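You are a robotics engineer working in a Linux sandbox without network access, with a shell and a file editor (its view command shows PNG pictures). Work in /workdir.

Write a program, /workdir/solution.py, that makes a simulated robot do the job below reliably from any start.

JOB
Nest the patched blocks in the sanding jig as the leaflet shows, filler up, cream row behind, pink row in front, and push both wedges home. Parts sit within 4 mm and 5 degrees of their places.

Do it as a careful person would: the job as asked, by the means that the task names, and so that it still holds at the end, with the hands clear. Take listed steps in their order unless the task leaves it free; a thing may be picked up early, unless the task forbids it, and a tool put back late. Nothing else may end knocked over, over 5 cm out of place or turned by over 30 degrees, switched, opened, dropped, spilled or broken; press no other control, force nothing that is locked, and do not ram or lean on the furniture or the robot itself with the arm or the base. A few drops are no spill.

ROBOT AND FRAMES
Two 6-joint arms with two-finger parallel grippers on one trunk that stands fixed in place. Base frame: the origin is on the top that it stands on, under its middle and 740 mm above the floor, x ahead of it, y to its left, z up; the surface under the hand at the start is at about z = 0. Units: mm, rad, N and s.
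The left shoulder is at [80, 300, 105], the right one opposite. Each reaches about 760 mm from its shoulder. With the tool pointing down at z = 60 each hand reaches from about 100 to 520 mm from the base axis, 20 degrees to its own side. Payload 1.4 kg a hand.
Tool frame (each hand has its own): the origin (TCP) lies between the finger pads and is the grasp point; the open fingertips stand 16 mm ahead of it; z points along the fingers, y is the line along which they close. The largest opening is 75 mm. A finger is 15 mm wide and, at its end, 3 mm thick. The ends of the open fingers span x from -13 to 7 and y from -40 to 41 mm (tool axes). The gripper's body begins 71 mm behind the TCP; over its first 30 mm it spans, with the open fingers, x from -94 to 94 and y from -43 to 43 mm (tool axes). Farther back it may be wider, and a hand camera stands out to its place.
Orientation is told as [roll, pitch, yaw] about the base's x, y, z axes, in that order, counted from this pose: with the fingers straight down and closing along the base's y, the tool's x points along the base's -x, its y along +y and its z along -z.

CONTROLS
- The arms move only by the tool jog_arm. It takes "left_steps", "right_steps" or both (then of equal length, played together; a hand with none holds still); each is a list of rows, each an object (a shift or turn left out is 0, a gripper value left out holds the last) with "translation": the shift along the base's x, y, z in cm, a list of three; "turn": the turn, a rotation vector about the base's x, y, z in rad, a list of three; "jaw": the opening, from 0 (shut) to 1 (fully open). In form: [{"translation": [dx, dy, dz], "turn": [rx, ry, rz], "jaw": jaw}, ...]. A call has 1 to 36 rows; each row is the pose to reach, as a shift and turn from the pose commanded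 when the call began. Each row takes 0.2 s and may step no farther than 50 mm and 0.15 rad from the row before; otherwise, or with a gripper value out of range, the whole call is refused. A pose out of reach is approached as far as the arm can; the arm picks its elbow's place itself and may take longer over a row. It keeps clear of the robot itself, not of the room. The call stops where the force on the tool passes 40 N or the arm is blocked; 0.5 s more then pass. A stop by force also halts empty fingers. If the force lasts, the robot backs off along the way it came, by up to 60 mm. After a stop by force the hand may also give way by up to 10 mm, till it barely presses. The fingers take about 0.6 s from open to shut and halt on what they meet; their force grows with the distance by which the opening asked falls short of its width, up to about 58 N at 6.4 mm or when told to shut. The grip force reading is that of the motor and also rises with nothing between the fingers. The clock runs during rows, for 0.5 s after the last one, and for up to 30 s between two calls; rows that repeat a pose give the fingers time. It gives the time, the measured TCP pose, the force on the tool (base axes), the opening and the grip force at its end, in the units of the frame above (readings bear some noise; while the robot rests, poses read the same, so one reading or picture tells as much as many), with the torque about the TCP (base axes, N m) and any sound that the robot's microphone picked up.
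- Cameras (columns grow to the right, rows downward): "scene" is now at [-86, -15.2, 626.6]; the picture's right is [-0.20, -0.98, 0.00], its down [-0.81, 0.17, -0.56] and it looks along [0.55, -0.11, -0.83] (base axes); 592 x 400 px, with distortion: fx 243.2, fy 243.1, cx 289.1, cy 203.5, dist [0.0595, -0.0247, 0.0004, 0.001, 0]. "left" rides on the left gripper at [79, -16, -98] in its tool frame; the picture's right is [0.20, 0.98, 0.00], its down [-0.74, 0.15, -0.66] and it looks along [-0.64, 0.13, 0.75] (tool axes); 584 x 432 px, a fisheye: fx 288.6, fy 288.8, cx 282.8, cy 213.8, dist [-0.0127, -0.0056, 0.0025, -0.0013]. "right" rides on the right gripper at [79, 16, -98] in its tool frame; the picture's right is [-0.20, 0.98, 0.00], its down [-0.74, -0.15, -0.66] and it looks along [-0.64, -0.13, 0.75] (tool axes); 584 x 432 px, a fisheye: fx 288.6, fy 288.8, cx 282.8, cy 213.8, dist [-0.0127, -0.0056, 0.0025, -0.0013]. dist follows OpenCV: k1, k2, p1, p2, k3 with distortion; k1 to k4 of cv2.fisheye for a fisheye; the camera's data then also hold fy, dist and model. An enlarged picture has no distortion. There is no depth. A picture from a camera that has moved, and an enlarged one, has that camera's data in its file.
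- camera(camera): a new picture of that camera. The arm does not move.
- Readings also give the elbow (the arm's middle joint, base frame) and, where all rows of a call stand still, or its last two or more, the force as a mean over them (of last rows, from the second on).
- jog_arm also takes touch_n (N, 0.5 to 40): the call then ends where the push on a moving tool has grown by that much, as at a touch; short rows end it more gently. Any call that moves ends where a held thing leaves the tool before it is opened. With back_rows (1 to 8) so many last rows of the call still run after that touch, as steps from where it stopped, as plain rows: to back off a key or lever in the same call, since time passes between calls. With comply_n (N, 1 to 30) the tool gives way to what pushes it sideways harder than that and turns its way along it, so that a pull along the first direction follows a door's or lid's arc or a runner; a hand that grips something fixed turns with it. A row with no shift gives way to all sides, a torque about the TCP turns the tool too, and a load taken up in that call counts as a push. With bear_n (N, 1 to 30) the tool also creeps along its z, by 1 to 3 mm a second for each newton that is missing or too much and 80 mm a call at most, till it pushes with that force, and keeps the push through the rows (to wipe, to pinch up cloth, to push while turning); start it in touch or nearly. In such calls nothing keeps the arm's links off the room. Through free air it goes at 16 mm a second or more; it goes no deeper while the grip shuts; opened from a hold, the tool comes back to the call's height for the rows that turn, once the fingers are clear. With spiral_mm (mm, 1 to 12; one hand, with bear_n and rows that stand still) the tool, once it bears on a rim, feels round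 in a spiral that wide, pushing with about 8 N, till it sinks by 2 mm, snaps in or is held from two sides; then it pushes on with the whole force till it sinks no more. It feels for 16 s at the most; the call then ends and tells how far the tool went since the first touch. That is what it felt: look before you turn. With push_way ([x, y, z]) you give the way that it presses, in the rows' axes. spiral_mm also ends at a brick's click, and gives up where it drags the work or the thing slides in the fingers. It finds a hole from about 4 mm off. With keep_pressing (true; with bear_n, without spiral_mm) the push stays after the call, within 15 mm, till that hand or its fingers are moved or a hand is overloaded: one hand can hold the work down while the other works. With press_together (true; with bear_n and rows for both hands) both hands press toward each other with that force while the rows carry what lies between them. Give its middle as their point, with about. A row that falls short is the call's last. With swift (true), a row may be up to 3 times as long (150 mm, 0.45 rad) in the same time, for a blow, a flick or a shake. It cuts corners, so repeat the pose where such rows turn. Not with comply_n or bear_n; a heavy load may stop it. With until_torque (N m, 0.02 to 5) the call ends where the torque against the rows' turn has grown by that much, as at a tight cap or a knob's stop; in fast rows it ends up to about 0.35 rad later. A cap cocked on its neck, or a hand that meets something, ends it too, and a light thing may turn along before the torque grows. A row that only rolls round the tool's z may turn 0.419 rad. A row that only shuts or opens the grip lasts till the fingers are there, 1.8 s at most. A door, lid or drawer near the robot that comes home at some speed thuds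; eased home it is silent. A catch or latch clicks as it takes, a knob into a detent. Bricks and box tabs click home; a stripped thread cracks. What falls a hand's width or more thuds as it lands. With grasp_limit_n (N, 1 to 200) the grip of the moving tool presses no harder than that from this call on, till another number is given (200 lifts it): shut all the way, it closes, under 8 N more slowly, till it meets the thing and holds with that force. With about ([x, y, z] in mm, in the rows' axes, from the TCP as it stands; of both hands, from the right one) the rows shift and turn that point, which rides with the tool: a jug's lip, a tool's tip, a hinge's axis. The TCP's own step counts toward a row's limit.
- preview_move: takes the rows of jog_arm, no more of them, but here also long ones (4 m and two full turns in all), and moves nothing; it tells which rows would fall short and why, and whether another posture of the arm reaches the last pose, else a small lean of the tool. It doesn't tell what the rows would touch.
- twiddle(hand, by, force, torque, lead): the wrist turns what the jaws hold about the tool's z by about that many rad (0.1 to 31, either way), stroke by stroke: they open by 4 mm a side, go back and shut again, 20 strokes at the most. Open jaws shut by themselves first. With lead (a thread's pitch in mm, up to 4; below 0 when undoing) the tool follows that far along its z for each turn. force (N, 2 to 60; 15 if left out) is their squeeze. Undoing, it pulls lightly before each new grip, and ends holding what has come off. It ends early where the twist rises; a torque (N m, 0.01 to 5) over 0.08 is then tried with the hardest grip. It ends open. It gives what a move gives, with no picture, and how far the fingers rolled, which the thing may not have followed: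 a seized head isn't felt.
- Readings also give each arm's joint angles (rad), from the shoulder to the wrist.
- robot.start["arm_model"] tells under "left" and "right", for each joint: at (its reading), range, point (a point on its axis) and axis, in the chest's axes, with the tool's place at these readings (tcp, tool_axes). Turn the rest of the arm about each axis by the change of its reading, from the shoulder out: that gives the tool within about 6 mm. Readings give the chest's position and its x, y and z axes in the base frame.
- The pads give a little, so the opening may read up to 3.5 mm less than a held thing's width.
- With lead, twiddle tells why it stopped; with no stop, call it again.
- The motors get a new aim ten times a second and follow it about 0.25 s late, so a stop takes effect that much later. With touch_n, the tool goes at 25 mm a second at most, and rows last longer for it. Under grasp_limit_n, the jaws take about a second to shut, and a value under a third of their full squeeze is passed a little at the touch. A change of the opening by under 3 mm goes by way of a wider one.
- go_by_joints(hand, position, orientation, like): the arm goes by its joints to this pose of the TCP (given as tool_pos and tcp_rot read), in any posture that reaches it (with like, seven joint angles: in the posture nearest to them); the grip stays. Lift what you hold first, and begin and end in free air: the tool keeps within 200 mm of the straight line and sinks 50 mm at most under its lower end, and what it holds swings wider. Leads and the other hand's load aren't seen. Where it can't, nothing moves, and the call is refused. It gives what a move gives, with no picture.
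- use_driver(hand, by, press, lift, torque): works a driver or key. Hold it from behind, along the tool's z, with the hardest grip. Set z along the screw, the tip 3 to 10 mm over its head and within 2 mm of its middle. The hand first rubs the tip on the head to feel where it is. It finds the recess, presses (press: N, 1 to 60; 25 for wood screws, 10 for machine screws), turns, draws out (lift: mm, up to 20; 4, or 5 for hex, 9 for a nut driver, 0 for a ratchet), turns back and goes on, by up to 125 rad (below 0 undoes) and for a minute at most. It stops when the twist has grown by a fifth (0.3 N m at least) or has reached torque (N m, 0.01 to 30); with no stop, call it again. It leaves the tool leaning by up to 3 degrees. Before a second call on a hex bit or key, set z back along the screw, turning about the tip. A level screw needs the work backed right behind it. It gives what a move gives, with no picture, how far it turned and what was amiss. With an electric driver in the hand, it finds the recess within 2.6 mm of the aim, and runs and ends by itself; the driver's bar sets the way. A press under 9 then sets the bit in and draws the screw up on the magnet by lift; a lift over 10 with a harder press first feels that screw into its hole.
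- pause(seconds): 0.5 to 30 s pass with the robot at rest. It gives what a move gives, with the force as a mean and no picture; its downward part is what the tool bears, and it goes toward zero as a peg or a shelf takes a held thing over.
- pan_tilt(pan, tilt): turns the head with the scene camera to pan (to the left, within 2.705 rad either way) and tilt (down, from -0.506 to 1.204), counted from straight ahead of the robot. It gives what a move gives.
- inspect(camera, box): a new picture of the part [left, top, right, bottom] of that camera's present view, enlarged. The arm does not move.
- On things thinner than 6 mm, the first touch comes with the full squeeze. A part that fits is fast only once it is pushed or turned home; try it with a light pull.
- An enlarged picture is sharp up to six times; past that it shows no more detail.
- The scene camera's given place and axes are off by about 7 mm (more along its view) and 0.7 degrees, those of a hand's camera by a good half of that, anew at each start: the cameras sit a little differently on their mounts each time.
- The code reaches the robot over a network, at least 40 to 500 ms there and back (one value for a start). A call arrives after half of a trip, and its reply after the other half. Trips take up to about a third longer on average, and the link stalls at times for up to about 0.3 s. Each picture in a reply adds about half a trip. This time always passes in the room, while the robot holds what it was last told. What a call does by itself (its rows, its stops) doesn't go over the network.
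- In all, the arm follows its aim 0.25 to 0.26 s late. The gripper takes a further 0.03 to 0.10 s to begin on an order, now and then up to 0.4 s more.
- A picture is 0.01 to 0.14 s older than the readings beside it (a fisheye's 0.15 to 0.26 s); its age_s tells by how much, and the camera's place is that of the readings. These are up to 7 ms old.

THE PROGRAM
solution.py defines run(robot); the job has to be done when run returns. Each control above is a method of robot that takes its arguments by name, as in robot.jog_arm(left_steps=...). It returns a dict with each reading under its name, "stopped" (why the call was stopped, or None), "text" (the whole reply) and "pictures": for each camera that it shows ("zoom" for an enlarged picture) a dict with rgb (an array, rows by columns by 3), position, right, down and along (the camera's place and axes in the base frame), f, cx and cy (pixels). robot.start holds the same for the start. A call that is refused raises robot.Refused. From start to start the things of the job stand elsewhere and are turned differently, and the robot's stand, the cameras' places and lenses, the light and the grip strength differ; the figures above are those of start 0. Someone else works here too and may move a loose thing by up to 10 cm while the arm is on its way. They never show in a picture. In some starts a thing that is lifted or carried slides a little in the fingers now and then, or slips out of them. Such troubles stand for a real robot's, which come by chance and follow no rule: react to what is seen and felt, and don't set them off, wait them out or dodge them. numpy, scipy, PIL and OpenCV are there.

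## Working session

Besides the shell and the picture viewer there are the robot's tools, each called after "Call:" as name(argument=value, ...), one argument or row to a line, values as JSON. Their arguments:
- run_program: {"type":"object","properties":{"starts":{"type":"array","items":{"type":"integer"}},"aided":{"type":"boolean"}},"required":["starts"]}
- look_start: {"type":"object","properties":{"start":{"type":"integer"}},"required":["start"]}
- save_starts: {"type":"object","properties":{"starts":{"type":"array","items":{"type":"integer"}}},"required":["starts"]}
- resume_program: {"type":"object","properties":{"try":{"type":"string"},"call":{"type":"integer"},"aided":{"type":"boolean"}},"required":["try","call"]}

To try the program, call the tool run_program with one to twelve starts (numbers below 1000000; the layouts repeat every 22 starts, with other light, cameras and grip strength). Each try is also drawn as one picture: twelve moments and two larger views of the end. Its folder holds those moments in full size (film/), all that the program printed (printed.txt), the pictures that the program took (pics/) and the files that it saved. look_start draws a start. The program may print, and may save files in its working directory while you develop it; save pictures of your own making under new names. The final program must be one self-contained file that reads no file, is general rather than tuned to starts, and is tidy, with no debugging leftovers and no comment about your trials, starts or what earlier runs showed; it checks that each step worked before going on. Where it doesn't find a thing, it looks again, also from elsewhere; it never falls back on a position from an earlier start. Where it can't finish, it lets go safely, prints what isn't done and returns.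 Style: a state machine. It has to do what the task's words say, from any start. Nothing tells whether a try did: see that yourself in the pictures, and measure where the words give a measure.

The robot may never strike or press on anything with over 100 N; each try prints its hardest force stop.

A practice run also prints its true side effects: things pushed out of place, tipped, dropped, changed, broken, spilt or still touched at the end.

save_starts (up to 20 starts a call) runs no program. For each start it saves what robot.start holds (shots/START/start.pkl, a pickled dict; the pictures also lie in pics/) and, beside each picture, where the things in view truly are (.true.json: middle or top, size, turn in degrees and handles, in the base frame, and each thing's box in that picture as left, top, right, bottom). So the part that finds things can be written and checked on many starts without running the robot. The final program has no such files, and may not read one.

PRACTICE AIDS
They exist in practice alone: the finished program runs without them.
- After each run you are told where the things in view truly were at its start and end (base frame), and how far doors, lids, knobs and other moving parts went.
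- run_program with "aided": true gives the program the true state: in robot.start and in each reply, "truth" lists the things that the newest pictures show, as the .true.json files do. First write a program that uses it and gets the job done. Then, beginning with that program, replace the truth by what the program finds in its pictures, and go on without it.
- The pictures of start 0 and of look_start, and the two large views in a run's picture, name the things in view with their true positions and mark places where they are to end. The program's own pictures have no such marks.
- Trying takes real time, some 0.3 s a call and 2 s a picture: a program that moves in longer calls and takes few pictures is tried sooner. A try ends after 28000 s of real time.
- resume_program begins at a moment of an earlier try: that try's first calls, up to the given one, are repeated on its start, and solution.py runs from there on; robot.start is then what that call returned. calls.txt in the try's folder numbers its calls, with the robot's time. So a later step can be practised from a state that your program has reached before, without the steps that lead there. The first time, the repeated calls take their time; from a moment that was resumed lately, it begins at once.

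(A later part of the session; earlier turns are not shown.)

```bash
cd /workdir; cat src/g_plan.py
```

```text
from f_scene import *


# ---------------------------------------------------------------- planning

LEANS = np.arange(-50, 51, 5) * DEG
RADII = (None, 400, 300, 210, 170)  # at which a hand may swing round its arm's base; None is its own
EASINGS = np.array(sorted(lattice(np.arange(0, 200, 10), np.arange(7) * -0.07), key=lambda way: way @ [1, -400]))
CARRY = 44.0            # height of a carried part's underside
OVER_JIG = 57.0         # the same above the jig
TILT = 60 * DEG         # an overturned part that is let go so far tilted sinks onto its next face
UNDER_HAND = lattice(np.arange(-70, 71, 20), np.arange(-130, -20, 20), [4])     # the room that the hand then needs
HOVER = 1.2             # a part is let go this far above the board, so that it slides freely till then


def lowest_at(tool, z):
    """The tool, raised or lowered so that the lowest point of its fingers is at that height."""
    return raised(tool, z - apply(tool, FINGERS[1].corners)[:, 2].min())


class Grip:
    """A way to hold a part: the tool's pose in the part's frame, and how awkward that is."""

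    def __init__(self, shape, station, bite, flip, lean):
        x, y, self.width, off_centre = station
        pads = shift(x, y) @ turn(z=flip) @ turn(y=lean) @ DOWN
        self.pose, self.bite = lowest_at(pads @ shift(1.5, 0, 4 - TIP), shape.height - bite), bite
        self.cost = off_centre + (lean / (25 * DEG)) ** 2


# Stations are x and y on the part, its width there, and a cost for being off its middle.
STATIONS = {BLOCK: [(0, 0, 35.8, 0)], BAR: [(x, 0, 20, abs(x) / 30) for x in (0, -35, 35, -70, 70)],
            WEDGE: [(42, 0, 38, 0), (8, 8.2, 21.7, 1)]}
BITES = {BLOCK: (8.5, 16), BAR: (12, 13), WEDGE: (10, 14)}      # how far down the fingers hold: in the jig, elsewhere
STATIONS |= {shape: [(0, 0, 2 * shape.high[1] + 0.5, 0)] for shape in sum(OVERTURNED.values(), [])}
BITES |= {shape: (max(9, shape.height - 20),) * 2 for shape in sum(OVERTURNED.values(), [])}


@cache
def grips_on(shape, deep=False, aside=0.0):
    return [Grip(shape, (x + aside, *rest), BITES[shape][deep], flip, lean)
            for x, *rest in STATIONS[shape] for flip in (0, np.pi) for lean in LEANS]


def overshot(slide):
    """The slide, lengthened by what the joints' friction and play swallow."""
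    length = np.linalg.norm(slide)
    return slide * (1 + min(1.0, 1.5 / length)) if length else slide


def parked_tool(side):
    return from_polar(side, [2.4 * side, 335, 125, 0, 0, -0.15])


def parked_body(side):
    return hand_of(parked_tool(side), WIDEST) + links_of(side, joints_for(side, parked_tool(side)))


def within_reach(arm, place):
    """The polar place, drawn toward the middle of the arm's reach and leant outward as far as it needs."""
    inward, twist = np.sign(380 - place[1]), place[3]
    drawn = place + EASINGS @ [[0, inward, 0, 0, 0, 0], [0, 0, 0, 0, np.sin(twist), np.cos(twist)]]
    return drawn[np.argmax(arm.room(from_polar(arm.side, drawn)) > 0.05)]


def above(arm, tool, height):
    return from_polar(arm.side, within_reach(arm, polar(arm.side, raised(tool, height))))


def drawn_in(arm, tool):
    """The tool, shifted toward the arm's base by the few mm that it may be out of reach."""
    tools = from_polar(arm.side, polar(arm.side, tool) - np.outer(np.arange(10), [0, 1, 0, 0, 0, 0]))
    return tools[np.argmax(arm.room(tools) > 0.015)]


def polar_line(side, a, b):
    count = int(np.abs((b - a) * [max(a[1], b[1]), 1, 1, 200, 200, 200]).max() / 18) + 1
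    return list(from_polar(side, np.linspace(a, b, count + 1)[1:]))


def mishaps(poses, tools, height, angle=12 * DEG):
    """How many of the poses lie near each of the tool poses, within that height and that angle."""
    count = np.zeros(np.shape(tools)[:-2])
    for pose in poses:
        offsets = (tools - pose)[..., :3, 3] / [20, 20, height]
        cosine = ((tools * pose)[..., :3, :3].sum((-1, -2)) - 1) / 2
        count += (np.linalg.norm(offsets, axis=-1) < 1) & (cosine > np.cos(angle))
    return count


def is_clear(arm, tools, opening, obstacles, margin, held=None):
    """Whether the arm reaches all the poses and keeps off the obstacles and off the robot itself."""
    tools = np.asarray(tools)
    if arm.room(tools).min() < min(0.025, 0.025 + margin / 100) or margin > 0 and mishaps(arm.barred, tools, 20).any():
        return False
    hand = hand_of(np.eye(4), opening)
    fingers = np.vstack([thing.skin() for thing in hand[:2] + [held] * bool(held)])
    body = np.vstack([thing.skin() for thing in hand[2:]])
    for points, gap in ((fingers, margin), (body, margin + 4)):
        if clearance(swept(tools, points), obstacles, gap) < gap:
            return False
    links, gap = [links_of(arm.side, q) for q in arm.joints(tools)], margin + 8
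    if clearance(np.vstack([link.skin() for own in links for link in own[1:]]), obstacles + STAND, gap) < gap:
        return False
    whole = np.vstack([fingers, body])
    return all(clearance(apply(tool, whole), STAND, 30) >= margin + 5 and
               clearance(apply(tool, whole), own[:2], 30) >= margin + 13
               for tool, own in zip(arm.on_stand(tools), links))


def route(arm, start, goal, opening, obstacles, held=None, radii=RADII, margin=5):
    """Legs that lead up, round the arm's base and down to the goal; a held part stays level if it can."""
    @cache
    def leg(p, q):
        return polar_line(arm.side, np.array(p), np.array(q))

    @cache
    def is_free(p, q, gap):
        return is_clear(arm, leg(p, q), opening, obstacles, gap, held)

    a, b = tuple(polar(arm.side, start)), tuple(polar(arm.side, goal))
    for height in max(a[2], b[2], 0 if held else 90) + np.array([0, 18, 45, 100, 180]):
        up, over = (tuple(within_reach(arm, np.r_[end[:2], height, end[3:]])) for end in (a, b))
        if not all(is_free(*span) for span in ((over, over, margin), (up, up, margin), (a, up, -4), (over, b, 0))):
            continue
        turnings = (up[3:], over[3:]), (over[3:], over[3:]), (up[3:], up[3:]), ((a[3], 0, 0), (b[3], 0, 0))
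        for (early, late), radius in product(turnings, radii):
            marks = [up, (a[0], radius or up[1], height, *early), (b[0], radius or over[1], height, *late), over]
            spans = list(zip(marks, marks[1:]))
            if all(arm.room(leg(*span)).min() > 0.025 for span in spans) and all(
                    is_free(*span, margin) for span in spans):
                return [leg(p, q) for p, q in [(a, up), *spans, (over, b)] if p != q] or [[goal]]
    return None


def grip_costs(arm, poses, grips, lift):
    """How awkward each grip is on a part at each of the poses; infinite where the arm can't."""
    tools = np.asarray(poses)[..., None, :, :] @ np.array([grip.pose for grip in grips])
    room = np.minimum(arm.room(tools), arm.room(raised(tools, lift)))
    from_mast = np.linalg.norm((tools @ [-30, 0, -100, 1])[..., :2] - STAND[0].pose[:2, 3], axis=-1)
    costs = 0.06 / np.maximum(room, 0.06) + [grip.cost / 2 for grip in grips] + np.clip((170 - from_mast) / 12, 0, 4)
    costs += 3 * mishaps(arm.shunned, tools, 150) + 7 * mishaps(arm.barred, tools, 60)
    costs += 2.5 * mishaps(arm.barred, tools, 60, np.pi / 2)
    return np.where((room > 0.06) & (costs < 9), costs, np.inf)


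class Transfer:
    """One part taken by one arm to a goal: a place in the jig, or a spot on the table."""

    def __init__(self, arm, part, grip, goal, place=None):
        self.arm, self.part, self.grip, self.goal, self.place = arm, part, grip, goal, place
        self.tilts = goal is not None and goal[2, 2] < np.cos(TILT / 2)
        self.opening = grip.width + 16
        self.release = grip.width + (6 if self.tilts or place and place.push else 13)

    def way_in(self):
        """The tool's poses from where it looks at the part down to where it grips."""
        tool = self.part.pose @ self.grip.pose
        return [above(self.arm, tool, CARRY), raised(tool, self.grip.bite + 6), tool]

    def way_down(self):
        """The tool's poses from where it looks at the goal down to where it lets go."""
        tool = self.goal @ (inverse(self.arm.held.pose) if self.arm.held else self.grip.pose)
        if not self.place:
            tool = max(tool, lowest_at(tool, 3), key=lambda pose: pose[2, 3])
        return [raised(tool, OVER_JIG - BOARD if self.place else CARRY), tool]


class Stroke:
    """Shut fingers that come down on or beside a part and slide it: to a place in the jig, or along the table."""

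    def __init__(self, arm, part, tools, place=None):
        self.arm, self.part, self.place = arm, part, place
        self.relative = [inverse(part.pose) @ tool for tool in tools]

    def tools(self):
        return [self.part.pose @ pose for pose in self.relative]


STROKE_LENGTHS = np.arange(10, 101, 5)
STROKE_WAYS = np.array([apply(turn(z=angle), [1, 0, 0]) for angle in np.arange(24) * 15 * DEG])
STROKE_AXES = np.array([turn(z=swing) @ turn(y=-lean) @ turn(z=twist) @ DOWN for swing, lean, twist in lattice(
    np.r_[0, 25, -25] * DEG, np.r_[0, 10, -10, 20, -20, 30, -30, 40:76:5] * DEG, [np.pi / 2, -np.pi / 2, 0])
    if not swing or lean >= 40 * DEG])
STEEP = -np.cos(66 * DEG)   # fingers that point down less than this don't get behind anything
BLADE = np.vstack([finger.rim[finger.rim[:, 2] > -12] for finger in FINGERS.values()])


class TopContact:
    """A point on a part's top (in its frame), on which a finger bears to drag it along. It may well slip."""

    trust, gap, depths = 0.1, 0.0, (0.3,)

    def __init__(self, point, normal):
        self.point, self.normal = point, normal

    @classmethod
    def all_for(cls, shape, way):
        spots = shape.inside[(shape.gap(shape.inside) < -5) & (np.abs(shape.inside[:, 0]) < 45)]
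        return cls.steady(shape, way, spots, 0 * spots)

    @classmethod
    def steady(cls, shape, way, spots, normals):
        """Of the spots at which the part will neither spin nor tip, the most central and the foremost."""
        spots = spots * [1, 1, 0] + [0, 0, shape.height]
        aside = np.abs(np.cross(spots - shape.inside.mean(0), way)[:, 2])
        fit = np.flatnonzero((aside < 16) & (shape.gap(spots + 20 * way - [0, 0, 5]) < 0))
        chosen = (fit[aside[fit].argmin()], fit[(spots[fit] @ way).argmax()]) if len(fit) else ()
        return [cls(spots[k], normals[k]) for k in chosen]

    def suits(self, pointing, outward):
        return True

    def pressed(self, tool):
        """The tool, aimed so much lower that the soft arm keeps the touch; it is softer the more the tool leans."""
        return raised(tool, -18 + 12 * tool[2, 2] ** 2)

    def starts(self, pose, bearing):
        """Tool poses, the most upright first, with the shut fingers just short of the contact."""
        point, outward, starts = apply(pose, self.point), pose[:3, :3] @ self.normal, []
        for axes, depth in product(turn(z=bearing) @ STROKE_AXES, self.depths):
            if self.suits(axes[:3, 2], outward):
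                tool = raised(axes, point[2] - depth - apply(axes, BLADE)[:, 2].min())
                low = apply(tool, BLADE)
                low = low[low[:, 2] < point[2]]
                front = np.average(low, 0, np.exp((low.mean(0) - low) @ outward / 1.5))
                starts.append(shift(*(point - front + self.gap * outward)[:2]) @ tool)
        return np.reshape(starts, (-1, 4, 4))


class EdgeContact(TopContact):
    """A point on a part's far edge, on which a leaning finger bears with its tip just beyond it."""

    trust, gap = 0.7, 2.5

    @classmethod
    def all_for(cls, shape, way):
        behind = (shape.weights == 1) & (shape.sides[:, 1] @ way < -0.5)
        return cls.steady(shape, way, shape.points[behind], shape.sides[behind, 1])

    def suits(self, pointing, outward):
        return pointing @ outward > 0.4 and pointing[2] < STEEP


class SideContact(TopContact):
    """A point on a part's side, behind its middle, at which a finger pushes."""

    trust, gap, depths = 1.0, 5.0, (16, 9)

    @classmethod
    def all_for(cls, shape, way):
        for aside in (0, 5, -5):
            ray = shape.inside.mean(0) + aside * np.cross(way, [0, 0, 1]) - np.outer(np.arange(0, 200, 0.5), way)
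            point = ray[np.argmax(shape.gap(ray) > 0)]
            normal = (shape.gap(point + 3 * np.eye(3)) - shape.gap(point - 3 * np.eye(3))) / 6
            if normal @ way < -0.82:
                yield cls(np.r_[point[:2], shape.height], normal * [1, 1, 0])

    def suits(self, pointing, outward):
        return pointing[2] < STEEP

    def pressed(self, tool):
        return raised(tool, -3)


class Planner:
    """Chooses which arm takes which part, and how."""

    def __init__(self, scene):
        self.scene, self.arms = scene, scene.rig.arms

    def next_move(self, places):
        """The move that comes next on the way to filling the first of the places that are left."""
        scene, place = self.scene, places[0]
        for part in scene.parts:
            if scene.is_lined_up(part, place) and (move := self.push(part, place)):
                return move
        astray = [part for part in scene.spare() if not scene.is_loose(part)
                  and not any(scene.is_lined_up(part, later) for later in places[1:])]
        for part in sorted(astray, key=lambda part: apart(scene.on_jig(part), place.pose)[0]):
            if move := part.kind == place.kind and self.direct(part, place) or self.staged(part):
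                return move
        if len(places) > len(PLACES) - 3 and (move := self.gathering(places)):
            return move
        parts = [part for part in scene.parts if part.kind == place.kind and scene.is_loose(part)]
        parts = self.ranked(parts, [later for later in places if later.kind == place.kind])
        for plan, part in product((self.direct, self.staged), parts):
            if move := plan(part, place):
                return move
        parts.sort(key=lambda part: self.hardship(part, part.pose))
        moves = (plan(part) for plan, part in product((self.easing, self.dislodging), parts))
        return next(filter(None, moves), None)

    def obstacles(self, arm, but=None):
        return self.scene.obstacles(but) + parked_body(-arm.side)

    def goals(self, place):
        goal = self.scene.jig.pose @ place.release
        return [goal, goal @ turn(z=np.pi)] if place.kind == "bar" else [goal]

    def can_come(self, arm, tool, opening):
        return route(arm, parked_tool(arm.side), tool, opening, self.obstacles(arm))

    def can_pick(self, move):
        """Whether the fingers get down beside the part; narrows their opening as far as that needs."""
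        hover, near, tool = move.way_in()
        for play, margin in ((16, 2), (10, 1.5), (5, 0.3)):
            move.opening = move.grip.width + play
            if is_clear(move.arm, line(hover, near, 15) + line(near, tool, 8), move.opening,
                        self.obstacles(move.arm, move.part), margin):
                return True
        return False
< truncated lines 313-348 >
...s(part, place) if self.can_pick(move) and self.can_put(move))
        return next((move for move, _ in zip(fit, range(3)) if self.can_carry(move)), None)

    def free_spots(self, part, keep_free=()):
        """Poses on the table where the part would lie well clear of everything."""
        spots = lattice(np.arange(-420, 61, 35), np.arange(-490, 491, 35), np.arange(12) * 30 * DEG)
        poses = np.array([self.scene.jig.pose @ planar(*spot) for spot in spots])
        points = swept(poses, part.shape.foot)
        free = apply(inverse(self.scene.jig.pose), points)[:, 0] > -480
        for thing in self.scene.things(but=part) + STAND + list(keep_free):
            near = np.flatnonzero(np.linalg.norm(points - thing.pose[:3, 3], axis=1) < thing.shape.radius + 40)
            free[near] &= thing.gap(points[near]) > (45 if thing in STAND else 30)
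        return poses[free.reshape(len(poses), -1).all(1)]

    def staged(self, part, place=None, keep_free=()):
        """A transfer to a handy spot on the table; with a place, to one from which it goes there directly.

        An overturned part is tilted over its lower edge there.
        """
        spots = self.free_spots(part, keep_free)
        costs = np.linalg.norm(spots[:, :3, 3] - part.pose[:3, 3], axis=1) / 400 + self.hardship(part, spots) / 25
        if not part.shape.is_upright:
            costs = costs + (20 - self.gaps(part, spots, UNDER_HAND, 20)) / 5 + 3 * ~self.scene.overlooks(spots)
            place, spots = None, spots @ shift(y=part.shape.low[1]) @ turn(x=TILT) @ shift(y=-part.shape.low[1])
        if place:
            costs = costs + self.onward_costs(part, spots, place)
        grips = grips_on(part.shape, self.scene.is_loose(part))
        ways = []
        for arm in self.arms:
            picks = grip_costs(arm, part.pose, grips, 22)
            usable = [k for k in np.argsort(picks) if picks[k] < 9]
            usable = (k for k in usable if self.can_pick(Transfer(arm, part, grips[k], None)))
            for k, _ in zip(usable, range(6)):
                totals = costs + picks[k] + grip_costs(arm, spots, grips[k:k + 1], CARRY)[:, 0]
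                ways += [(totals[n], Transfer(arm, part, grips[k], spots[n])) for n in np.argsort(totals)[:12]]
        for _, move in sorted((way for way in ways if way[0] < np.inf), key=lambda way: way[0])[:30]:
            if self.can_put(move) and (not place or self.leads_on(move, place)) and self.can_carry(move):
                return move
        return None

    def onward_costs(self, part, spots, place):
        grips, costs = grips_on(part.shape, aside=place.aside), np.full(len(spots), np.inf)
        for arm in self.arms:
            for goal in self.goals(place):
                puts = grip_costs(arm, goal, grips, OVER_JIG - BOARD)
                usable = (k for k in np.argsort(puts)
                          if puts[k] < 9 and self.can_put(Transfer(arm, part, grips[k], goal, place)))
                for k, _ in zip(usable, range(4)):
                    costs = np.minimum(costs, puts[k] + 2 * grip_costs(arm, spots, grips[k:k + 1], CARRY)[:, 0])
        return costs

    def leads_on(self, move, place):
        """Whether the part could go straight to the place after the transfer."""
        pose, move.part.pose = move.part.pose, move.goal
        onward = self.direct(move.part, place)
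        move.part.pose = pose
        return onward

    def unloading(self, move):
        """The transfer, turned toward a spot on the table that suits the way the part is held now."""
        arm, obstacles = move.arm, self.obstacles(move.arm)
        spots = self.free_spots(move.part, keep_free=[move.part.at(move.goal)])
        tools = spots @ inverse(arm.held.pose)
        costs = np.linalg.norm(spots[:, :3, 3] - arm.tool[:3, 3], axis=1) + 100 * np.abs(
            arm.joints(tools)[:, 5] - arm.joints(arm.tool)[5])
        costs[~(np.minimum(arm.room(tools), arm.room(raised(tools, CARRY))) > 0.08)] = np.inf
        for k in np.argsort(costs)[:20]:
            new = Transfer(arm, move.part, move.grip, spots[k])
            if self.can_put(new) and route(arm, arm.tool, new.way_down()[0], arm.opening, obstacles, arm.held):
                return new
        return None

    # ------------------------------------------------------------ parts that the fingers don't get round

    def nearest_arm(self, part):
        return min(self.arms, key=lambda arm: np.linalg.norm(part.pose[:3, 3] - arm_base(arm.side)))

    def distance(self, part):
        return np.linalg.norm(part.pose[:3, 3] - arm_base(self.nearest_arm(part).side))

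    def gaps(self, part, poses, points, limit):
        """For the part at each of the poses, how far these points of it are from all else, up to the limit."""
        points = swept(poses.reshape(-1, 4, 4), np.array(points, float))
        gaps = np.full(len(points), float(limit))
        for thing in self.scene.things(but=part) + STAND:
            near = np.linalg.norm(points - thing.pose[:3, 3], axis=1) < thing.shape.radius + limit
            if near.any():
                gaps[near] = np.minimum(gaps[near], thing.gap(points[near]))
        return gaps.reshape(*poses.shape[:-2], -1).min(-1)

    def hardship(self, part, poses):
        """About how many mm the part lacks, at each of the poses, to lie where fingers easily get round it."""
        offsets = poses[..., None, :3, 3] - [arm_base(arm.side) for arm in self.arms]
        radius = np.linalg.norm(offsets, axis=-1)
        lengthwise = np.abs((offsets * poses[..., None, :3, 0]).sum(-1)) / radius
        reach = np.maximum(radius - 460 - 150 * lengthwise, 200 - radius).clip(0) + 0.2 * np.abs(radius - 340)
        x, y, width, _ = STATIONS[part.shape][0]
        beside = self.gaps(part, poses, [(x, y + side * (width / 2 + 6), 20) for side in (1, -1)], 12)
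        return reach.min(-1) + 4 * (12 - beside) + 0.5 * (110 - self.gaps(part, poses, [(x, y, 150)], 110))

    def lane(self, part):
        """The part at poses along the straight way into the nearest arm's easy reach."""
        offset, radius = part.pose[:3, 3] - arm_base(self.nearest_arm(part).side), self.distance(part)
        easy = np.clip(radius + np.clip(340 - radius, -70, 70), 230, 520)
        end = shift(*offset * (easy / radius - 1)) @ part.pose
        return [part.at(pose) for pose in [part.pose] + line(part.pose, end, 25)]

    def gathering(self, places):
        """A move that fetches a far part while the jig is still low enough to reach over."""
        far = [part for part in self.scene.parts if self.scene.is_loose(part) and self.distance(part) > 570]
        lanes = {part: self.lane(part) for part in far}
        for part in sorted(far, key=self.distance):
            place = next((place for place in places[::-1] if place.kind == part.kind), None)
            keep_free = [thing for other in far if other is not part for thing in lanes[other]]
            if move := self.staged(part, place, keep_free) or self.staged(part, None, keep_free) or self.easing(part):
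                return move
        return None

    def easing(self, part):
        """A move that makes a part easier to pick up: another one is taken out of its way, or it is slid."""
        lane = self.lane(part)
        points = np.vstack([thing.skin() for thing in lane])
        blockers = [other for other in self.scene.parts
                    if other is not part and self.scene.is_loose(other) and other.least_gap(points, 22) < 22]
        blockers.sort(key=lambda other: self.hardship(other, other.pose))
        for other in blockers:
            if move := self.staged(other, keep_free=lane):
                return move
        return next(filter(None, map(self.stroke, [part] + blockers)), None)

    def dislodging(self, part):
        """The last resort: a stroke that takes the part well away from its spot, even to one that looks no handier."""
        return self.stroke(part, gain_per_mm=0.3)

    def stroke(self, part, gain_per_mm=-0.05):
        """The stroke that is likeliest to leave a loose part handier."""
        poses = part.pose @ np.array([[shift(*length * way) for length in STROKE_LENGTHS] for way in STROKE_WAYS])
        gains = self.hardship(part, part.pose) - self.hardship(part, poses) + gain_per_mm * STROKE_LENGTHS
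        gaps = self.gaps(part, poses, part.shape.foot, 10)
        gains[np.maximum.accumulate(gaps < self.gaps(part, part.pose, part.shape.foot, 10) - 1, axis=1)] = 0
        options = [(gain.max() * contact.trust, contact, way, STROKE_LENGTHS[gain.argmax()])
                   for gain, way in zip(gains, STROKE_WAYS) if gain.max() > 5
                   for kind in (SideContact, EdgeContact, TopContact) for contact in kind.all_for(part.shape, way)]
        strokes = (self.stroke_for(part, *option[1:]) for option in sorted(options, key=lambda option: -option[0]))
        return next(filter(None, strokes), None)

    def stroke_for(self, part, contact, way, length):
        arm = self.nearest_arm(part)
        starts = contact.starts(part.pose, polar(arm.side, part.pose @ DOWN)[0])
        ends = shift(*(length + contact.gap) * (part.pose[:3, :3] @ way)) @ starts
        usable = (np.minimum(arm.room(starts), arm.room(ends)) > 0.026) & (mishaps(arm.shunned, starts, 150) < 2)
        obstacles = self.obstacles(arm, part)
        pairs = (pair for pair in zip(starts[usable], ends[usable]) if is_clear(arm, pair, 0, obstacles, 2))
        for (start, end), _ in zip(pairs, range(5)):
            hover = above(arm, start, 35)
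            down = line(hover, raised(start, 20), 10) + line(raised(start, 20), start, 10)
            if is_clear(arm, down + line(start, end, 15), 0, obstacles, 2) and is_clear(
                    arm, down, 0, [part], -1) and self.can_come(arm, hover, 0):
                stroke = Stroke(arm, part, [hover, contact.pressed(start), contact.pressed(end)])
                stroke.expected = part.pose @ shift(*length * way); stroke.top = type(contact).__name__[:-7]  #dev
                return stroke
        return None

    def viewpoints(self):
        """Arms and tool poses from which a hand's camera sees spots worth a look, with those spots, best first."""
        scene, found = self.scene, []
        for arm in self.arms:
            for bearing, radius, twist in lattice(np.arange(-1.2, 2.3, 0.35), [250, 400], [-1.4, -0.7, 0, 0.7, 1.4]):
                tool = from_polar(arm.side, [bearing * arm.side, radius, 120, twist, 0, 0])
                rays = apply(inverse(tool @ arm.mount), scene.cells)
                seen = (np.abs(rays[:, 0]) < 0.7 * rays[:, 2]) & (np.abs(rays[:, 1] / rays[:, 2] + 0.05) < 0.3)
                seen &= np.linalg.norm(rays, axis=1) < 380
                if scene.unseen[seen].sum() > 0.4:
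                    found.append((arm, tool, seen))
        return sorted(found, key=lambda view: -scene.unseen[view[2]].sum())

    # ------------------------------------------------------------ the last millimetres

    def entry(self, move):
        """The poses through which a held part goes from above the jig to its goal."""
        goal, place = move.goal, move.place
        if place.kind == "bar":
            end = -np.sign(goal[:3, 0] @ move.arm.tool[:3, 0])      # this end dips in first and slides to its rail
            aside = np.zeros(3) if place.push else (self.scene.jig.pose @ place.pose - goal)[:3, 3]
            marks = ((-6, OVER_JIG - 3, 2), (-6, 30, 2), (5, 30, 2), (3.5, BOARD + 6, 0), (0, BOARD + HOVER, 0))
            poses = [shift(*aside) @ goal @ shift(x * end, 0, z - BOARD) @ turn(y=tilt * DEG * end)
                     for x, z, tilt in marks]
            return poses + [shift(*overshot(-aside)) @ poses[-1]]
        if place.kind == "wedge":
            return [raised(goal, OVER_JIG - BOARD), raised(goal, HOVER)]
        movable = [part for part in self.scene.parts if apart(part.pose, goal)[0] < 60 + part.shape.radius]
        outline = apply(goal, BLOCK.rim[BLOCK.rim[:, 2] == FOOT] + [0, 0, 8])
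        offsets = lattice(np.arange(-8, 8.1, 0.5), np.arange(-8, 8.1, 0.5), [0]) @ goal[:3, :3].T
        points = outline + offsets[:, None]
        from_parts = np.min([part.gap(points).min(1) for part in movable] + [np.full(len(offsets), 9)], axis=0)
        from_jig, far = self.scene.jig.gap(points).min(1), np.linalg.norm(offsets, axis=1)
        upper = offsets[np.argmax(np.minimum(from_parts, 3.5) - 0.15 * far)]
        lower = offsets[np.argmax(np.minimum(np.minimum(from_jig, 2.5), from_parts + 1.8) - 0.15 * far)]
        trace("entry", upper @ self.scene.jig.pose[:3, :3], lower @ self.scene.jig.pose[:3, :3], np.max(np.minimum(from_parts, 3.5)))  #dev
        past, home = upper + overshot(lower - upper), lower + overshot(-lower) + self.scene.jig.pose[:3, 0]
        marks = ((upper, OVER_JIG - 3), (upper, FENCE + 2), (past, FENCE + 2),
                 (lower, BOARD + 10), (home, BOARD + 10), (home, BOARD + HOVER))
        return [shift(*offset[:2], z - BOARD) @ goal for offset, z in marks]

    def push(self, part, place):
        """The stroke that pushes a lined-up part to its place."""
        way = np.r_[place.push, 0.0]
        home = place.pose[:3, 3] + {BAR: (-10, 0, 0), WEDGE: (-2, -50, 0)}[part.shape]
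        return self.shove(part, home, way, -(self.scene.miss(part, place.pose)[:3] @ way), place)

    def unjamming(self, bar):
        """The stroke that pushes a bar's end off the rail before which it is caught, if it is."""
        out, other = sorted(apply(self.scene.on_jig(bar), [(-171, 0, 0), (171, 0, 0)]), key=lambda end: end[0])
        way = np.array([0, np.sign(other[1]), 0])
        return other[0] - out[0] > 8 and self.shove(bar, out + 12 * way - [2, 0, 0], way, 14)

    def shove(self, part, home, way, length, place=None):
        """The stroke that takes a point on the part's side that far along a way to its home (jig's frame)."""
        ways, across = [], turn(z=np.arctan2(way[1], way[0]) + np.pi / 2)
        for flip, lean, side_lean in lattice([0, np.pi], LEANS[2:-2], [0, -15 * DEG, 15 * DEG]):
            tips = shift(*home) @ across @ turn(z=flip) @ turn(y=lean) @ turn(x=side_lean)
            tool = lowest_at(tips @ DOWN @ shift(1.5, 0, 6 - TIP), BOARD + 7)
            before, end = (self.scene.jig.pose @ shift(*way * mm) @ tool for mm in (-length - 11, -5))
            tools = [raised(before, 34), before, end]
            for arm in self.arms:
                room = arm.room(tools).min()
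                if room > 0.06:
                    ways.append((0.06 / room + (lean ** 2 + 4 * side_lean ** 2) / (25 * DEG) ** 2, arm, tools))
        for _, arm, tools in sorted(ways, key=lambda way: way[0]):
            if is_clear(arm, line(*tools[:2], 10), 0, self.obstacles(arm), 1) and is_clear(
                    arm, line(*tools[1:], 10), 0, self.obstacles(arm, part), 1) and self.can_come(arm, tools[0], 0):
                return Stroke(arm, part, tools, place)
        return None
```

```bash
cd /workdir; sed -n 311,350p src/g_plan.py
```

```text
                return True
        return False

    def can_put(self, move, margin=0.3):
        """Whether the fingers get down at the goal; they push a part that is a little off back into its place."""
        homes = {self.scene.occupant(place): self.scene.jig.pose @ place.pose for place in PLACES}
        obstacles = [thing.at(homes.get(thing, thing.pose)) for thing in self.obstacles(move.arm, move.part)]
        return is_clear(move.arm, line(*move.way_down(), 15), move.release, obstacles, margin)

    def can_carry(self, move):
        held = move.part.at(inverse(move.grip.pose))
        return self.can_come(move.arm, move.way_in()[0], move.opening) and route(
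            move.arm, move.way_in()[0], move.way_down()[0], move.grip.width, self.obstacles(move.arm, move.part), held)

    def direct_ways(self, part, place):
        """The transfers of the part straight to the place that the arms reach, with their costs, best first."""
        grips, ways = grips_on(part.shape, aside=place.aside), []
        for arm in self.arms if part.shape.is_upright else ():
            for goal in self.goals(place):
                costs = grip_costs(arm, part.pose, grips, 16) + grip_costs(arm, goal, grips, OVER_JIG - BOARD)
                ways += [(cost, Transfer(arm, part, grip, goal, place)) for cost, grip in zip(costs, grips) if cost < 9]
        return sorted(ways, key=lambda way: way[0])

    def ranked(self, parts, places):
        """The parts in the order that suits the first place, given that the others need parts too."""
        if len(parts) < 2:
            return parts
        costs = np.array([[min([cost for cost, _ in self.direct_ways(part, place)], default=4) for place in places]
                          for part in parts]).clip(0, 4)

        def total(k):
            rest = np.delete(costs, k, 0)[:, 1:]
            return costs[k, 0] + rest[linear_sum_assignment(rest)].sum()

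        return [parts[k] for k in sorted(range(len(parts)), key=total)]

    def direct(self, part, place):
        fit = (move for _, move in self.direct_ways(part, place) if self.can_pick(move) and self.can_put(move))
        return next((move for move, _ in zip(fit, range(3)) if self.can_carry(move)), None)
```

```bash
cd /workdir; cat src/h_job.py
```

```text
from g_plan import *


# ---------------------------------------------------------------- the job, as a state machine

SQUEEZE, TOUCH, PUSH = 40.0, 12.0, 22.0     # N
DRAW = 30.0                                 # N; the friction of a nearly straight elbow reads as a large force
OVERSHOOT = {BAR: 28.0, WEDGE: 17.0}        # how far the soft arm is aimed beyond a push's end
HIGHEST = {BLOCK: 11, BAR: 5, WEDGE: 9}     # how far above the board a part may at most be let go
PATIENCE, MOST_STEPS = 10, 90               # troubles without progress; steps in all


class Job:
    """Each state does one step, checks it, and returns the next state."""

    def __init__(self, robot):
        self.rig = Rig(robot)
        self.scene = Scene(self.rig)
        self.planner = Planner(self.scene)
        self.move = None
        self.trained = False
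        self.pushed, self.pushes = set(), []    # places pushed home since the rows last changed; all pushes
        self.troubles = self.steps = self.most_filled = self.tries = self.searches = 0

    def run(self):
        state = self.calibrate
        while state:
            trace("STATE", state.__name__)  #dev
            try:
                state = state()
            except Trouble as trouble:
                arm = self.move and self.move.arm
                self.note_trouble(trouble, arm, arm and arm.tool)
                state = self.recover if self.troubles <= PATIENCE + 2 else self.let_go

    def note_trouble(self, trouble, arm=None, tool=None):
        """Tells of a step that failed, and makes the arm shun the pose at which it did."""
        print(f"trouble: {trouble}")
        trace("TROUBLE", trouble)  #dev
        self.troubles += 1
        if arm:
            arm.shunned.append(tool)

    # ------------------------------------------------------------ moves that the states share

    def travel(self, arm, goal, opening=None):
        obstacles = self.scene.obstacles() + self.rig.other(arm).body()
        span = arm.opening if opening is None else opening
        radii = RADII if self.scene.jig else (210,)
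        for margin, stops in product((9, 4, 0), [[]] if arm.held else [[], [parked_tool(arm.side)]]):
            ways = [route(arm, a, b, span, obstacles, arm.held, radii, margin)
                    for a, b in zip([arm.tool] + stops, stops + [goal])]
            if all(ways):
                arm.local_error = np.zeros(6)
                arm.go(sum(ways, []), opening, pace=0.7 if arm.held else 1.0)
                return
        raise Trouble(f"the {arm.name} arm has no free way")

    def park(self, *arms):
        for arm in arms:
            if apart(arm.tool, parked_tool(arm.side))[0] > 60:
                self.travel(arm, parked_tool(arm.side), min(arm.opening, 50))

    def come_over(self, arm, part, hover, opening):
        """Brings the hand to where hover() says, and makes sure by sight that the part is under it."""
        self.park(self.rig.other(arm))
        self.travel(arm, hover(), opening)
        if not self.sees(arm, part):
            self.scene.forget(part)
            raise Trouble(f"the {NAMES[part.kind]} is not where it was")
        goal = hover()
        for slack in (1, 1.5, 3):
            distance, angle = apart(arm.tool, goal)
            if distance < 6 * slack and angle < 4 * DEG * slack:
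                return
            arm.go([[goal]], pace=0.5)
            if self.sees(arm, part) is False:
                break
        raise Trouble(f"the hand doesn't get over the {NAMES[part.kind]}")

    def sees(self, arm, part):
        """Whether the hand's camera shows the part about where it should lie; None if too little of it shows."""
        return self.scene.track([self.scene.look(arm, sure=False, moved=part)], part)

    def holds(self, arm):
        return abs(arm.opening - self.move.grip.width + 1) < 4.5

    def check_hold(self, arm):
        if not self.holds(arm):
            raise Trouble(f"the {NAMES[self.move.part.kind]} is not between the fingers")

    # ------------------------------------------------------------ getting to know the bench

    def calibrate(self):
        for arm in self.rig.arms:
            if not arm.find_mount():
                raise Trouble(f"the {arm.name} hand's camera doesn't show the fingers")
        return self.survey

    def survey(self):
        self.move = None
        self.park(*self.rig.arms)
        if not self.scene.survey():
            self.rig.call("pan_tilt", pan=(0.0, 0.6, -0.6)[self.troubles % 3], tilt=0.95)
            raise Trouble("the jig is not in sight")
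        self.searches = 0
        return self.search if self.trained else self.train

    def train(self):
        """Each hand looks at the bench from a few sides, which shows how its arm's readings err."""
        self.trained = True
        for arm in self.rig.arms:
            self.park(self.rig.other(arm))
            bearing, radius = polar(arm.side, self.scene.jig.pose @ shift(-90))[:2]
            for swing, nearer, twist in ((0, 210, 0), (-0.3, 110, 1.0), (0.3, 110, -1.0)):
                tool = from_polar(arm.side, [bearing + swing, np.clip(radius - nearer, 240, 420), 115, twist, 0, 0])
                if self.planner.can_come(arm, tool, WIDEST):
                    self.travel(arm, tool, WIDEST)
                    self.scene.look(arm, sure=False)
        return self.search

    def search(self):
        """Looks with a hand's camera for parts that the head's camera didn't find."""
        if len(self.scene.parts) < len(PLACES) and self.searches < 10:
            for arm, tool, seen in self.planner.viewpoints()[:25]:
                if self.planner.can_come(arm, tool, WIDEST):
                    self.searches += 1
                    self.scene.unseen[seen] = 0
                    self.park(self.rig.other(arm))
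                    self.travel(arm, tool, WIDEST)
                    self.scene.look_for_parts(arm)
                    return self.search
        return self.choose

    # ------------------------------------------------------------ choosing the next step

    def places_left(self):
        return [place for place in PLACES if not self.scene.occupant(place) or place.push and place not in self.pushed]

    def is_spent(self):
        return self.troubles >= PATIENCE or self.steps > MOST_STEPS

    def choose(self):
        places = self.places_left()
        if len(PLACES) - len(places) > self.most_filled:
            self.most_filled, self.troubles = len(PLACES) - len(places), 0
        self.steps += 1
        if not places or self.is_spent():
            return self.review
        if self.scene.changed:
            return self.survey
        self.move, self.tries = None, 0
        return self.begin(self.planner.next_move(places), f"no part in sight can be brought to be the {places[0].name}")

    def begin(self, move, otherwise):
        if not move:
            raise Trouble(otherwise)
        self.move = move
        if isinstance(move, Stroke):
            state = self.push if move.place else self.slide
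        else:
            state = self.carry if move.arm.held else self.approach
        trace("PLAN", move.place and move.place.name, getattr(move, "top", state.__name__), move.arm.name, move.part.kind, xyw(self.scene.on_jig(move.part)), *([polar(move.arm.side, t) for t in move.tools()[1:]] + [xyw(inverse(self.scene.jig.pose) @ getattr(move, "expected", move.part.pose))] if isinstance(move, Stroke) else [xyw(inverse(self.scene.jig.pose) @ move.goal), move.opening, polar(move.arm.side, move.part.pose @ move.grip.pose), polar(move.arm.side, move.goal @ move.grip.pose)]))  #dev
        return state

    # ------------------------------------------------------------ moving a part

    def approach(self):
        move = self.move
        self.come_over(move.arm, move.part, lambda: move.way_in()[0], max(move.opening, 50))
        return self.grasp

    def grasp(self):
        move, arm = self.move, self.move.arm
        hover, near, tool = move.way_in()
        arm.go([[near]], move.opening, pace=0.5)
        arm.go([[tool]], pace=0.3, touch_n=TOUCH)
        if arm.tool[2, 3] > tool[2, 3] + 1.8:
            arm.go([[raised(tool, tool[2, 3] - arm.tool[2, 3])]], pace=0.3, touch_n=TOUCH)
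        if arm.tool[2, 3] > tool[2, 3] + 3.5:
            raise Trouble(f"the fingers don't get down beside the {NAMES[move.part.kind]}")
        arm.set_jaw(0, grasp_limit_n=SQUEEZE)
        self.check_hold(arm)
        self.scene.parts.remove(move.part)
        arm.held, arm.gripped = move.part.at(inverse(arm.tool) @ move.part.pose), inverse(move.grip.pose)
        if move.place and apart(move.part.pose, move.goal)[0] < 12 and not move.place.push:
            return self.adjust
        arm.go([[near], [hover]], pace=0.4)
        self.check_hold(arm)
        arm.snap(self.scene.things())
        return self.carry

    def carry(self):
        move, arm = self.move, self.move.arm
        self.travel(arm, move.way_down()[0])
        self.check_hold(arm)
        return self.seat if move.place else self.tip_over if move.tilts else self.set_down

    def set_down(self):
        move, arm = self.move, self.move.arm
        self.scene.look(arm, sure=False)
        tool = move.way_down()[1]
        arm.go([[raised(tool, 10)]], pace=0.5)
        arm.move([[raised(tool, -1)]], pace=0.3, touch_n=TOUCH)
        self.check_hold(arm)
        if arm.tool[2, 3] > tool[2, 3] + 6:
            raise Trouble(f"something lies under the {NAMES[move.part.kind]}")
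        return self.release

    def tip_over(self):
        """Stands the tilted part on its edge and draws the fingers from under it; the survey tells how it lies."""
        move, arm = self.move, self.move.arm
        self.scene.look(arm, sure=False)
        tool = move.way_down()[1]
        arm.go([[raised(tool, 14)]], pace=0.5)
        arm.move([[raised(tool, -8)]], pace=0.2, touch_n=TOUCH)
        trace("TIP", step_between(tool, arm.tool) * U, step_between(arm.aim, arm.reading) * U)  #dev
        self.check_hold(arm)
        self.scene.lose(arm)
        arm.relax(move.release)
        back = shift(*move.goal[:3, 2] * (move.grip.bite + 22)) @ arm.tool
        arm.go([[back], [above(arm, back, 50)]], pace=0.3)
        return self.survey

    def seat(self):
        """Lowers the held part into the jig, past one edge at a time, till it hangs just over the board."""
        move, arm = self.move, self.move.arm
        self.tries += 1
        if self.tries > 5:
            raise Trouble(f"the {move.place.name} doesn't go in")
        self.scene.look(arm)
        if not self.planner.can_put(move, margin=-3.5):
            raise Trouble(f"the {NAMES[move.part.kind]} has slid too far in the fingers")
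        poses = self.planner.entry(move)
        tools = [pose @ inverse(arm.held.pose) for pose in poses]
        distance, angle = apart(arm.tool, tools[0])
        arm.go([[tools[0]]], pace=0.4)
        if distance > 16 or angle > 4 * DEG:
            return self.seat
        arm.move([[tool] for tool in tools[1:]], pace=0.3, touch_n=TOUCH)
        self.check_hold(arm)
        return self.adjust

    def adjust(self):
        """Looks whether the held part is down in its place, and slides it by what it is off."""
        move, arm = self.move, self.move.arm
        foot, highest = move.part.shape.foot, HIGHEST[move.part.shape]
        for slides in range(4):
            self.scene.look(arm)
            misses = apply(arm.load.pose, foot) - apply(move.goal, foot)
            off, up = np.linalg.norm(misses[:, :2], axis=1).max(), misses[:, 2].max()
            trace("SEAT", self.tries, slides, step_between(inverse(self.scene.jig.pose) @ move.goal, self.scene.on_jig(arm.load)) * U)  #dev
            if off < 2.3 + slides and up < (highest if slides else 4.5):
                return self.release
            if off > 12 or up > 1.5 * highest or slides == 3:
                break
            tool = shift(*arm.lead(2)[:2]) @ move.way_down()[1]
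            arm.move([[raised(arm.tool, 3)], [raised(tool, max(up, HOVER) + 3)]], pace=0.3, touch_n=TOUCH)
            arm.move([[raised(tool, HOVER)]], pace=0.3, touch_n=TOUCH)
            self.check_hold(arm)
        arm.go([[raised(arm.tool, OVER_JIG - arm.load.pose[2, 3])]], pace=0.3)
        self.check_hold(arm)
        return self.seat

    def release(self):
        move, arm = self.move, self.move.arm
        move.part.pose = levelled(arm.load.pose, self.scene.floor_at(arm.load.pose))
        high = arm.load.pose[2, 3] > BOARD + 4
        self.scene.put_down(move.part)
        arm.held = None
        if move.place and move.place.kind != "wedge":
            self.pushed.clear()
        arm.relax(move.release)
        arm.go([[raised(arm.tool, move.grip.bite + 8)], [above(arm, arm.tool, 38)]], pace=0.5)
        return self.press if high and move.part.shape is BLOCK else self.verify

    def press(self):
        """Presses down a block that was let go high, in case it hangs between its neighbours."""
        move, arm = self.move, self.move.arm
        tool = raised(move.part.pose @ move.grip.pose, move.grip.bite)
        arm.set_jaw(0)
        arm.move([[raised(tool, 14)], [raised(tool, -5)]], pace=0.3, touch_n=TOUCH)
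        trace("PRESSED", step_between(tool, arm.tool) * U)  #dev
        arm.go([[raised(tool, 12)], [above(arm, tool, 30)]], pace=0.4)
        arm.set_jaw(move.release)
        return self.verify

    def verify(self):
        move, arm = self.move, self.move.arm
        if not self.sees(arm, move.part):
            raise Trouble(f"the {NAMES[move.part.kind]} doesn't lie where it was put")
        return self.choose

    def slide(self):
        """Slides a part with shut fingers."""
        move, arm = self.move, self.move.arm
        self.come_over(arm, move.part, lambda: move.tools()[0], 0)
        start, end = (drawn_in(arm, tool) for tool in move.tools()[1:])
        self.scene.forget(move.part)
        arm.move([[raised(start, 30)], [start]], pace=0.3, touch_n=TOUCH)
        arm.move([line(start, end, 3)], pace=0.2, touch_n=DRAW)
        arm.go([[raised(arm.tool, 20)], [above(arm, arm.tool, 45)]], pace=0.4)
        return self.follow

    def follow(self):
        """Surveys the bench, and checks that the slid part has left its spot."""
        move, state = self.move, self.survey()
        start, end = move.tools()[1:]
        if any(apart(part.pose, move.part.pose)[0] < apart(start, end)[0] / 5 for part in self.scene.parts):
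            self.note_trouble(f"the {NAMES[move.part.kind]} didn't follow the fingers", move.arm, start)
        else:
            self.troubles = 0
        return state

    def push(self):
        move, arm, place = self.move, self.move.arm, self.move.place
        hover, before, end = move.tools()
        self.come_over(arm, move.part, lambda: hover, 0)
        way = self.scene.jig.pose[:3, :2] @ place.push
        beyond = OVERSHOOT[move.part.shape] + min(16, 8 * self.pushes.count(place))
        self.pushes.append(place)
        arm.go([[hover], [before]], pace=0.3, touch_n=TOUCH)
        arm.move([line(before, shift(*beyond * way) @ end, 10)], pace=0.3, touch_n=PUSH)
        trace("PUSHED", (arm.tool[:3, 3] - end[:3, 3]) @ way, step_between(end, arm.tool) * U)  #dev
        short = max(0, (end[:3, 3] - arm.tool[:3, 3]) @ way)
        back = shift(*-(short + 4) * way) @ end
        arm.go([[back], [raised(back, 25)], [above(arm, back, 45)]], pace=0.4)
        move.part.pose = shift(*-short * way) @ self.scene.jig.pose @ place.pose
        self.scene.confirm([self.scene.look(arm, sure=False, moved=move.part)], move.part)
        if self.scene.occupant(place):
            self.pushed.add(place)
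            return self.inspect if place is FRONT_BAR else self.choose
        if place is FRONT_BAR:
            return self.unjam
        raise Trouble(f"the {place.name} is not home")

    def unjam(self):
        bar = self.move.part
        self.troubles += 1
        self.inspect()
        return self.begin(bar in self.scene.parts and self.planner.unjamming(bar), "the front bar is not home")

    def inspect(self):
        """Checks closely with the head's camera how the parts sit in the jig."""
        self.move = None
        self.park(*self.rig.arms)
        self.scene.inspect()
        trace("INSPECT", [tuple(np.round((self.scene.miss(q, p.pose) * U)[[0, 1, 5]], 1).tolist()) for p in PLACES for q in self.scene.parts if q.kind == p.kind and np.linalg.norm(self.scene.miss(q, p.pose)[:3]) < 20])  #dev
        return self.choose

    # ------------------------------------------------------------ mending and ending

    def recover(self):
        """Lifts the hands clear, sets down what is held, and starts over from a fresh look."""
        for arm in self.rig.arms:
            if arm.held and arm.opening < 8:
                self.scene.lose(arm)
            if not arm.held and 3 < arm.opening < WIDEST - 20 and self.move and arm is self.move.arm:
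                arm.relax(arm.opening + 6)
            if arm.tool[2, 3] < 85:
                arm.move([[raised(arm.tool, 15)], [above(arm, arm.tool, 40)]], pace=0.4)
            if arm.held:
                state = self.begin(self.planner.unloading(self.move), "there is no spot to set the part down")
                return self.shed if arm.askew or not self.holds(arm) else state
        return self.survey if all(arm.mount is not None for arm in self.rig.arms) else self.calibrate

    def shed(self):
        """Lowers a part that hangs askew in the fingers till it rests on the table."""
        move, arm = self.move, self.move.arm
        hover, tool = move.way_down()
        self.travel(arm, above(arm, hover, 35))
        arm.move([[hover], [tool]], pace=0.3, touch_n=TOUCH)
        self.scene.lose(arm)
        arm.relax(move.release + 8)
        arm.go([[above(arm, arm.tool, 50)]], pace=0.3)
        return self.survey

    def review(self):
        self.inspect()
        scene = self.scene
        self.pushed -= {place for place in WEDGES if not scene.is_home(place)}
        if self.places_left() and not self.is_spent():
            self.troubles += 1
            return self.search
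        return self.report

    def let_go(self):
        """Lowers what is still held till it rests, opens the fingers and lifts the hands."""
        for arm in self.rig.arms:
            with suppress(Trouble):
                if arm.held:
                    arm.move([[raised(arm.tool, -arm.load.pose[2, 3])]], pace=0.3, touch_n=TOUCH)
                    arm.held = None
                    arm.relax(arm.opening + 10)
                arm.move([[above(arm, arm.tool, max(0, 100 - arm.tool[2, 3]))]], pace=0.4)
        return self.report

    def report(self):
        left = [place.name for place in PLACES if not self.scene.is_home(place)]
        print("not done: " + ", ".join(left) if left else "done: all parts sit in their places")


def run(robot):
    Job(robot).run()
```

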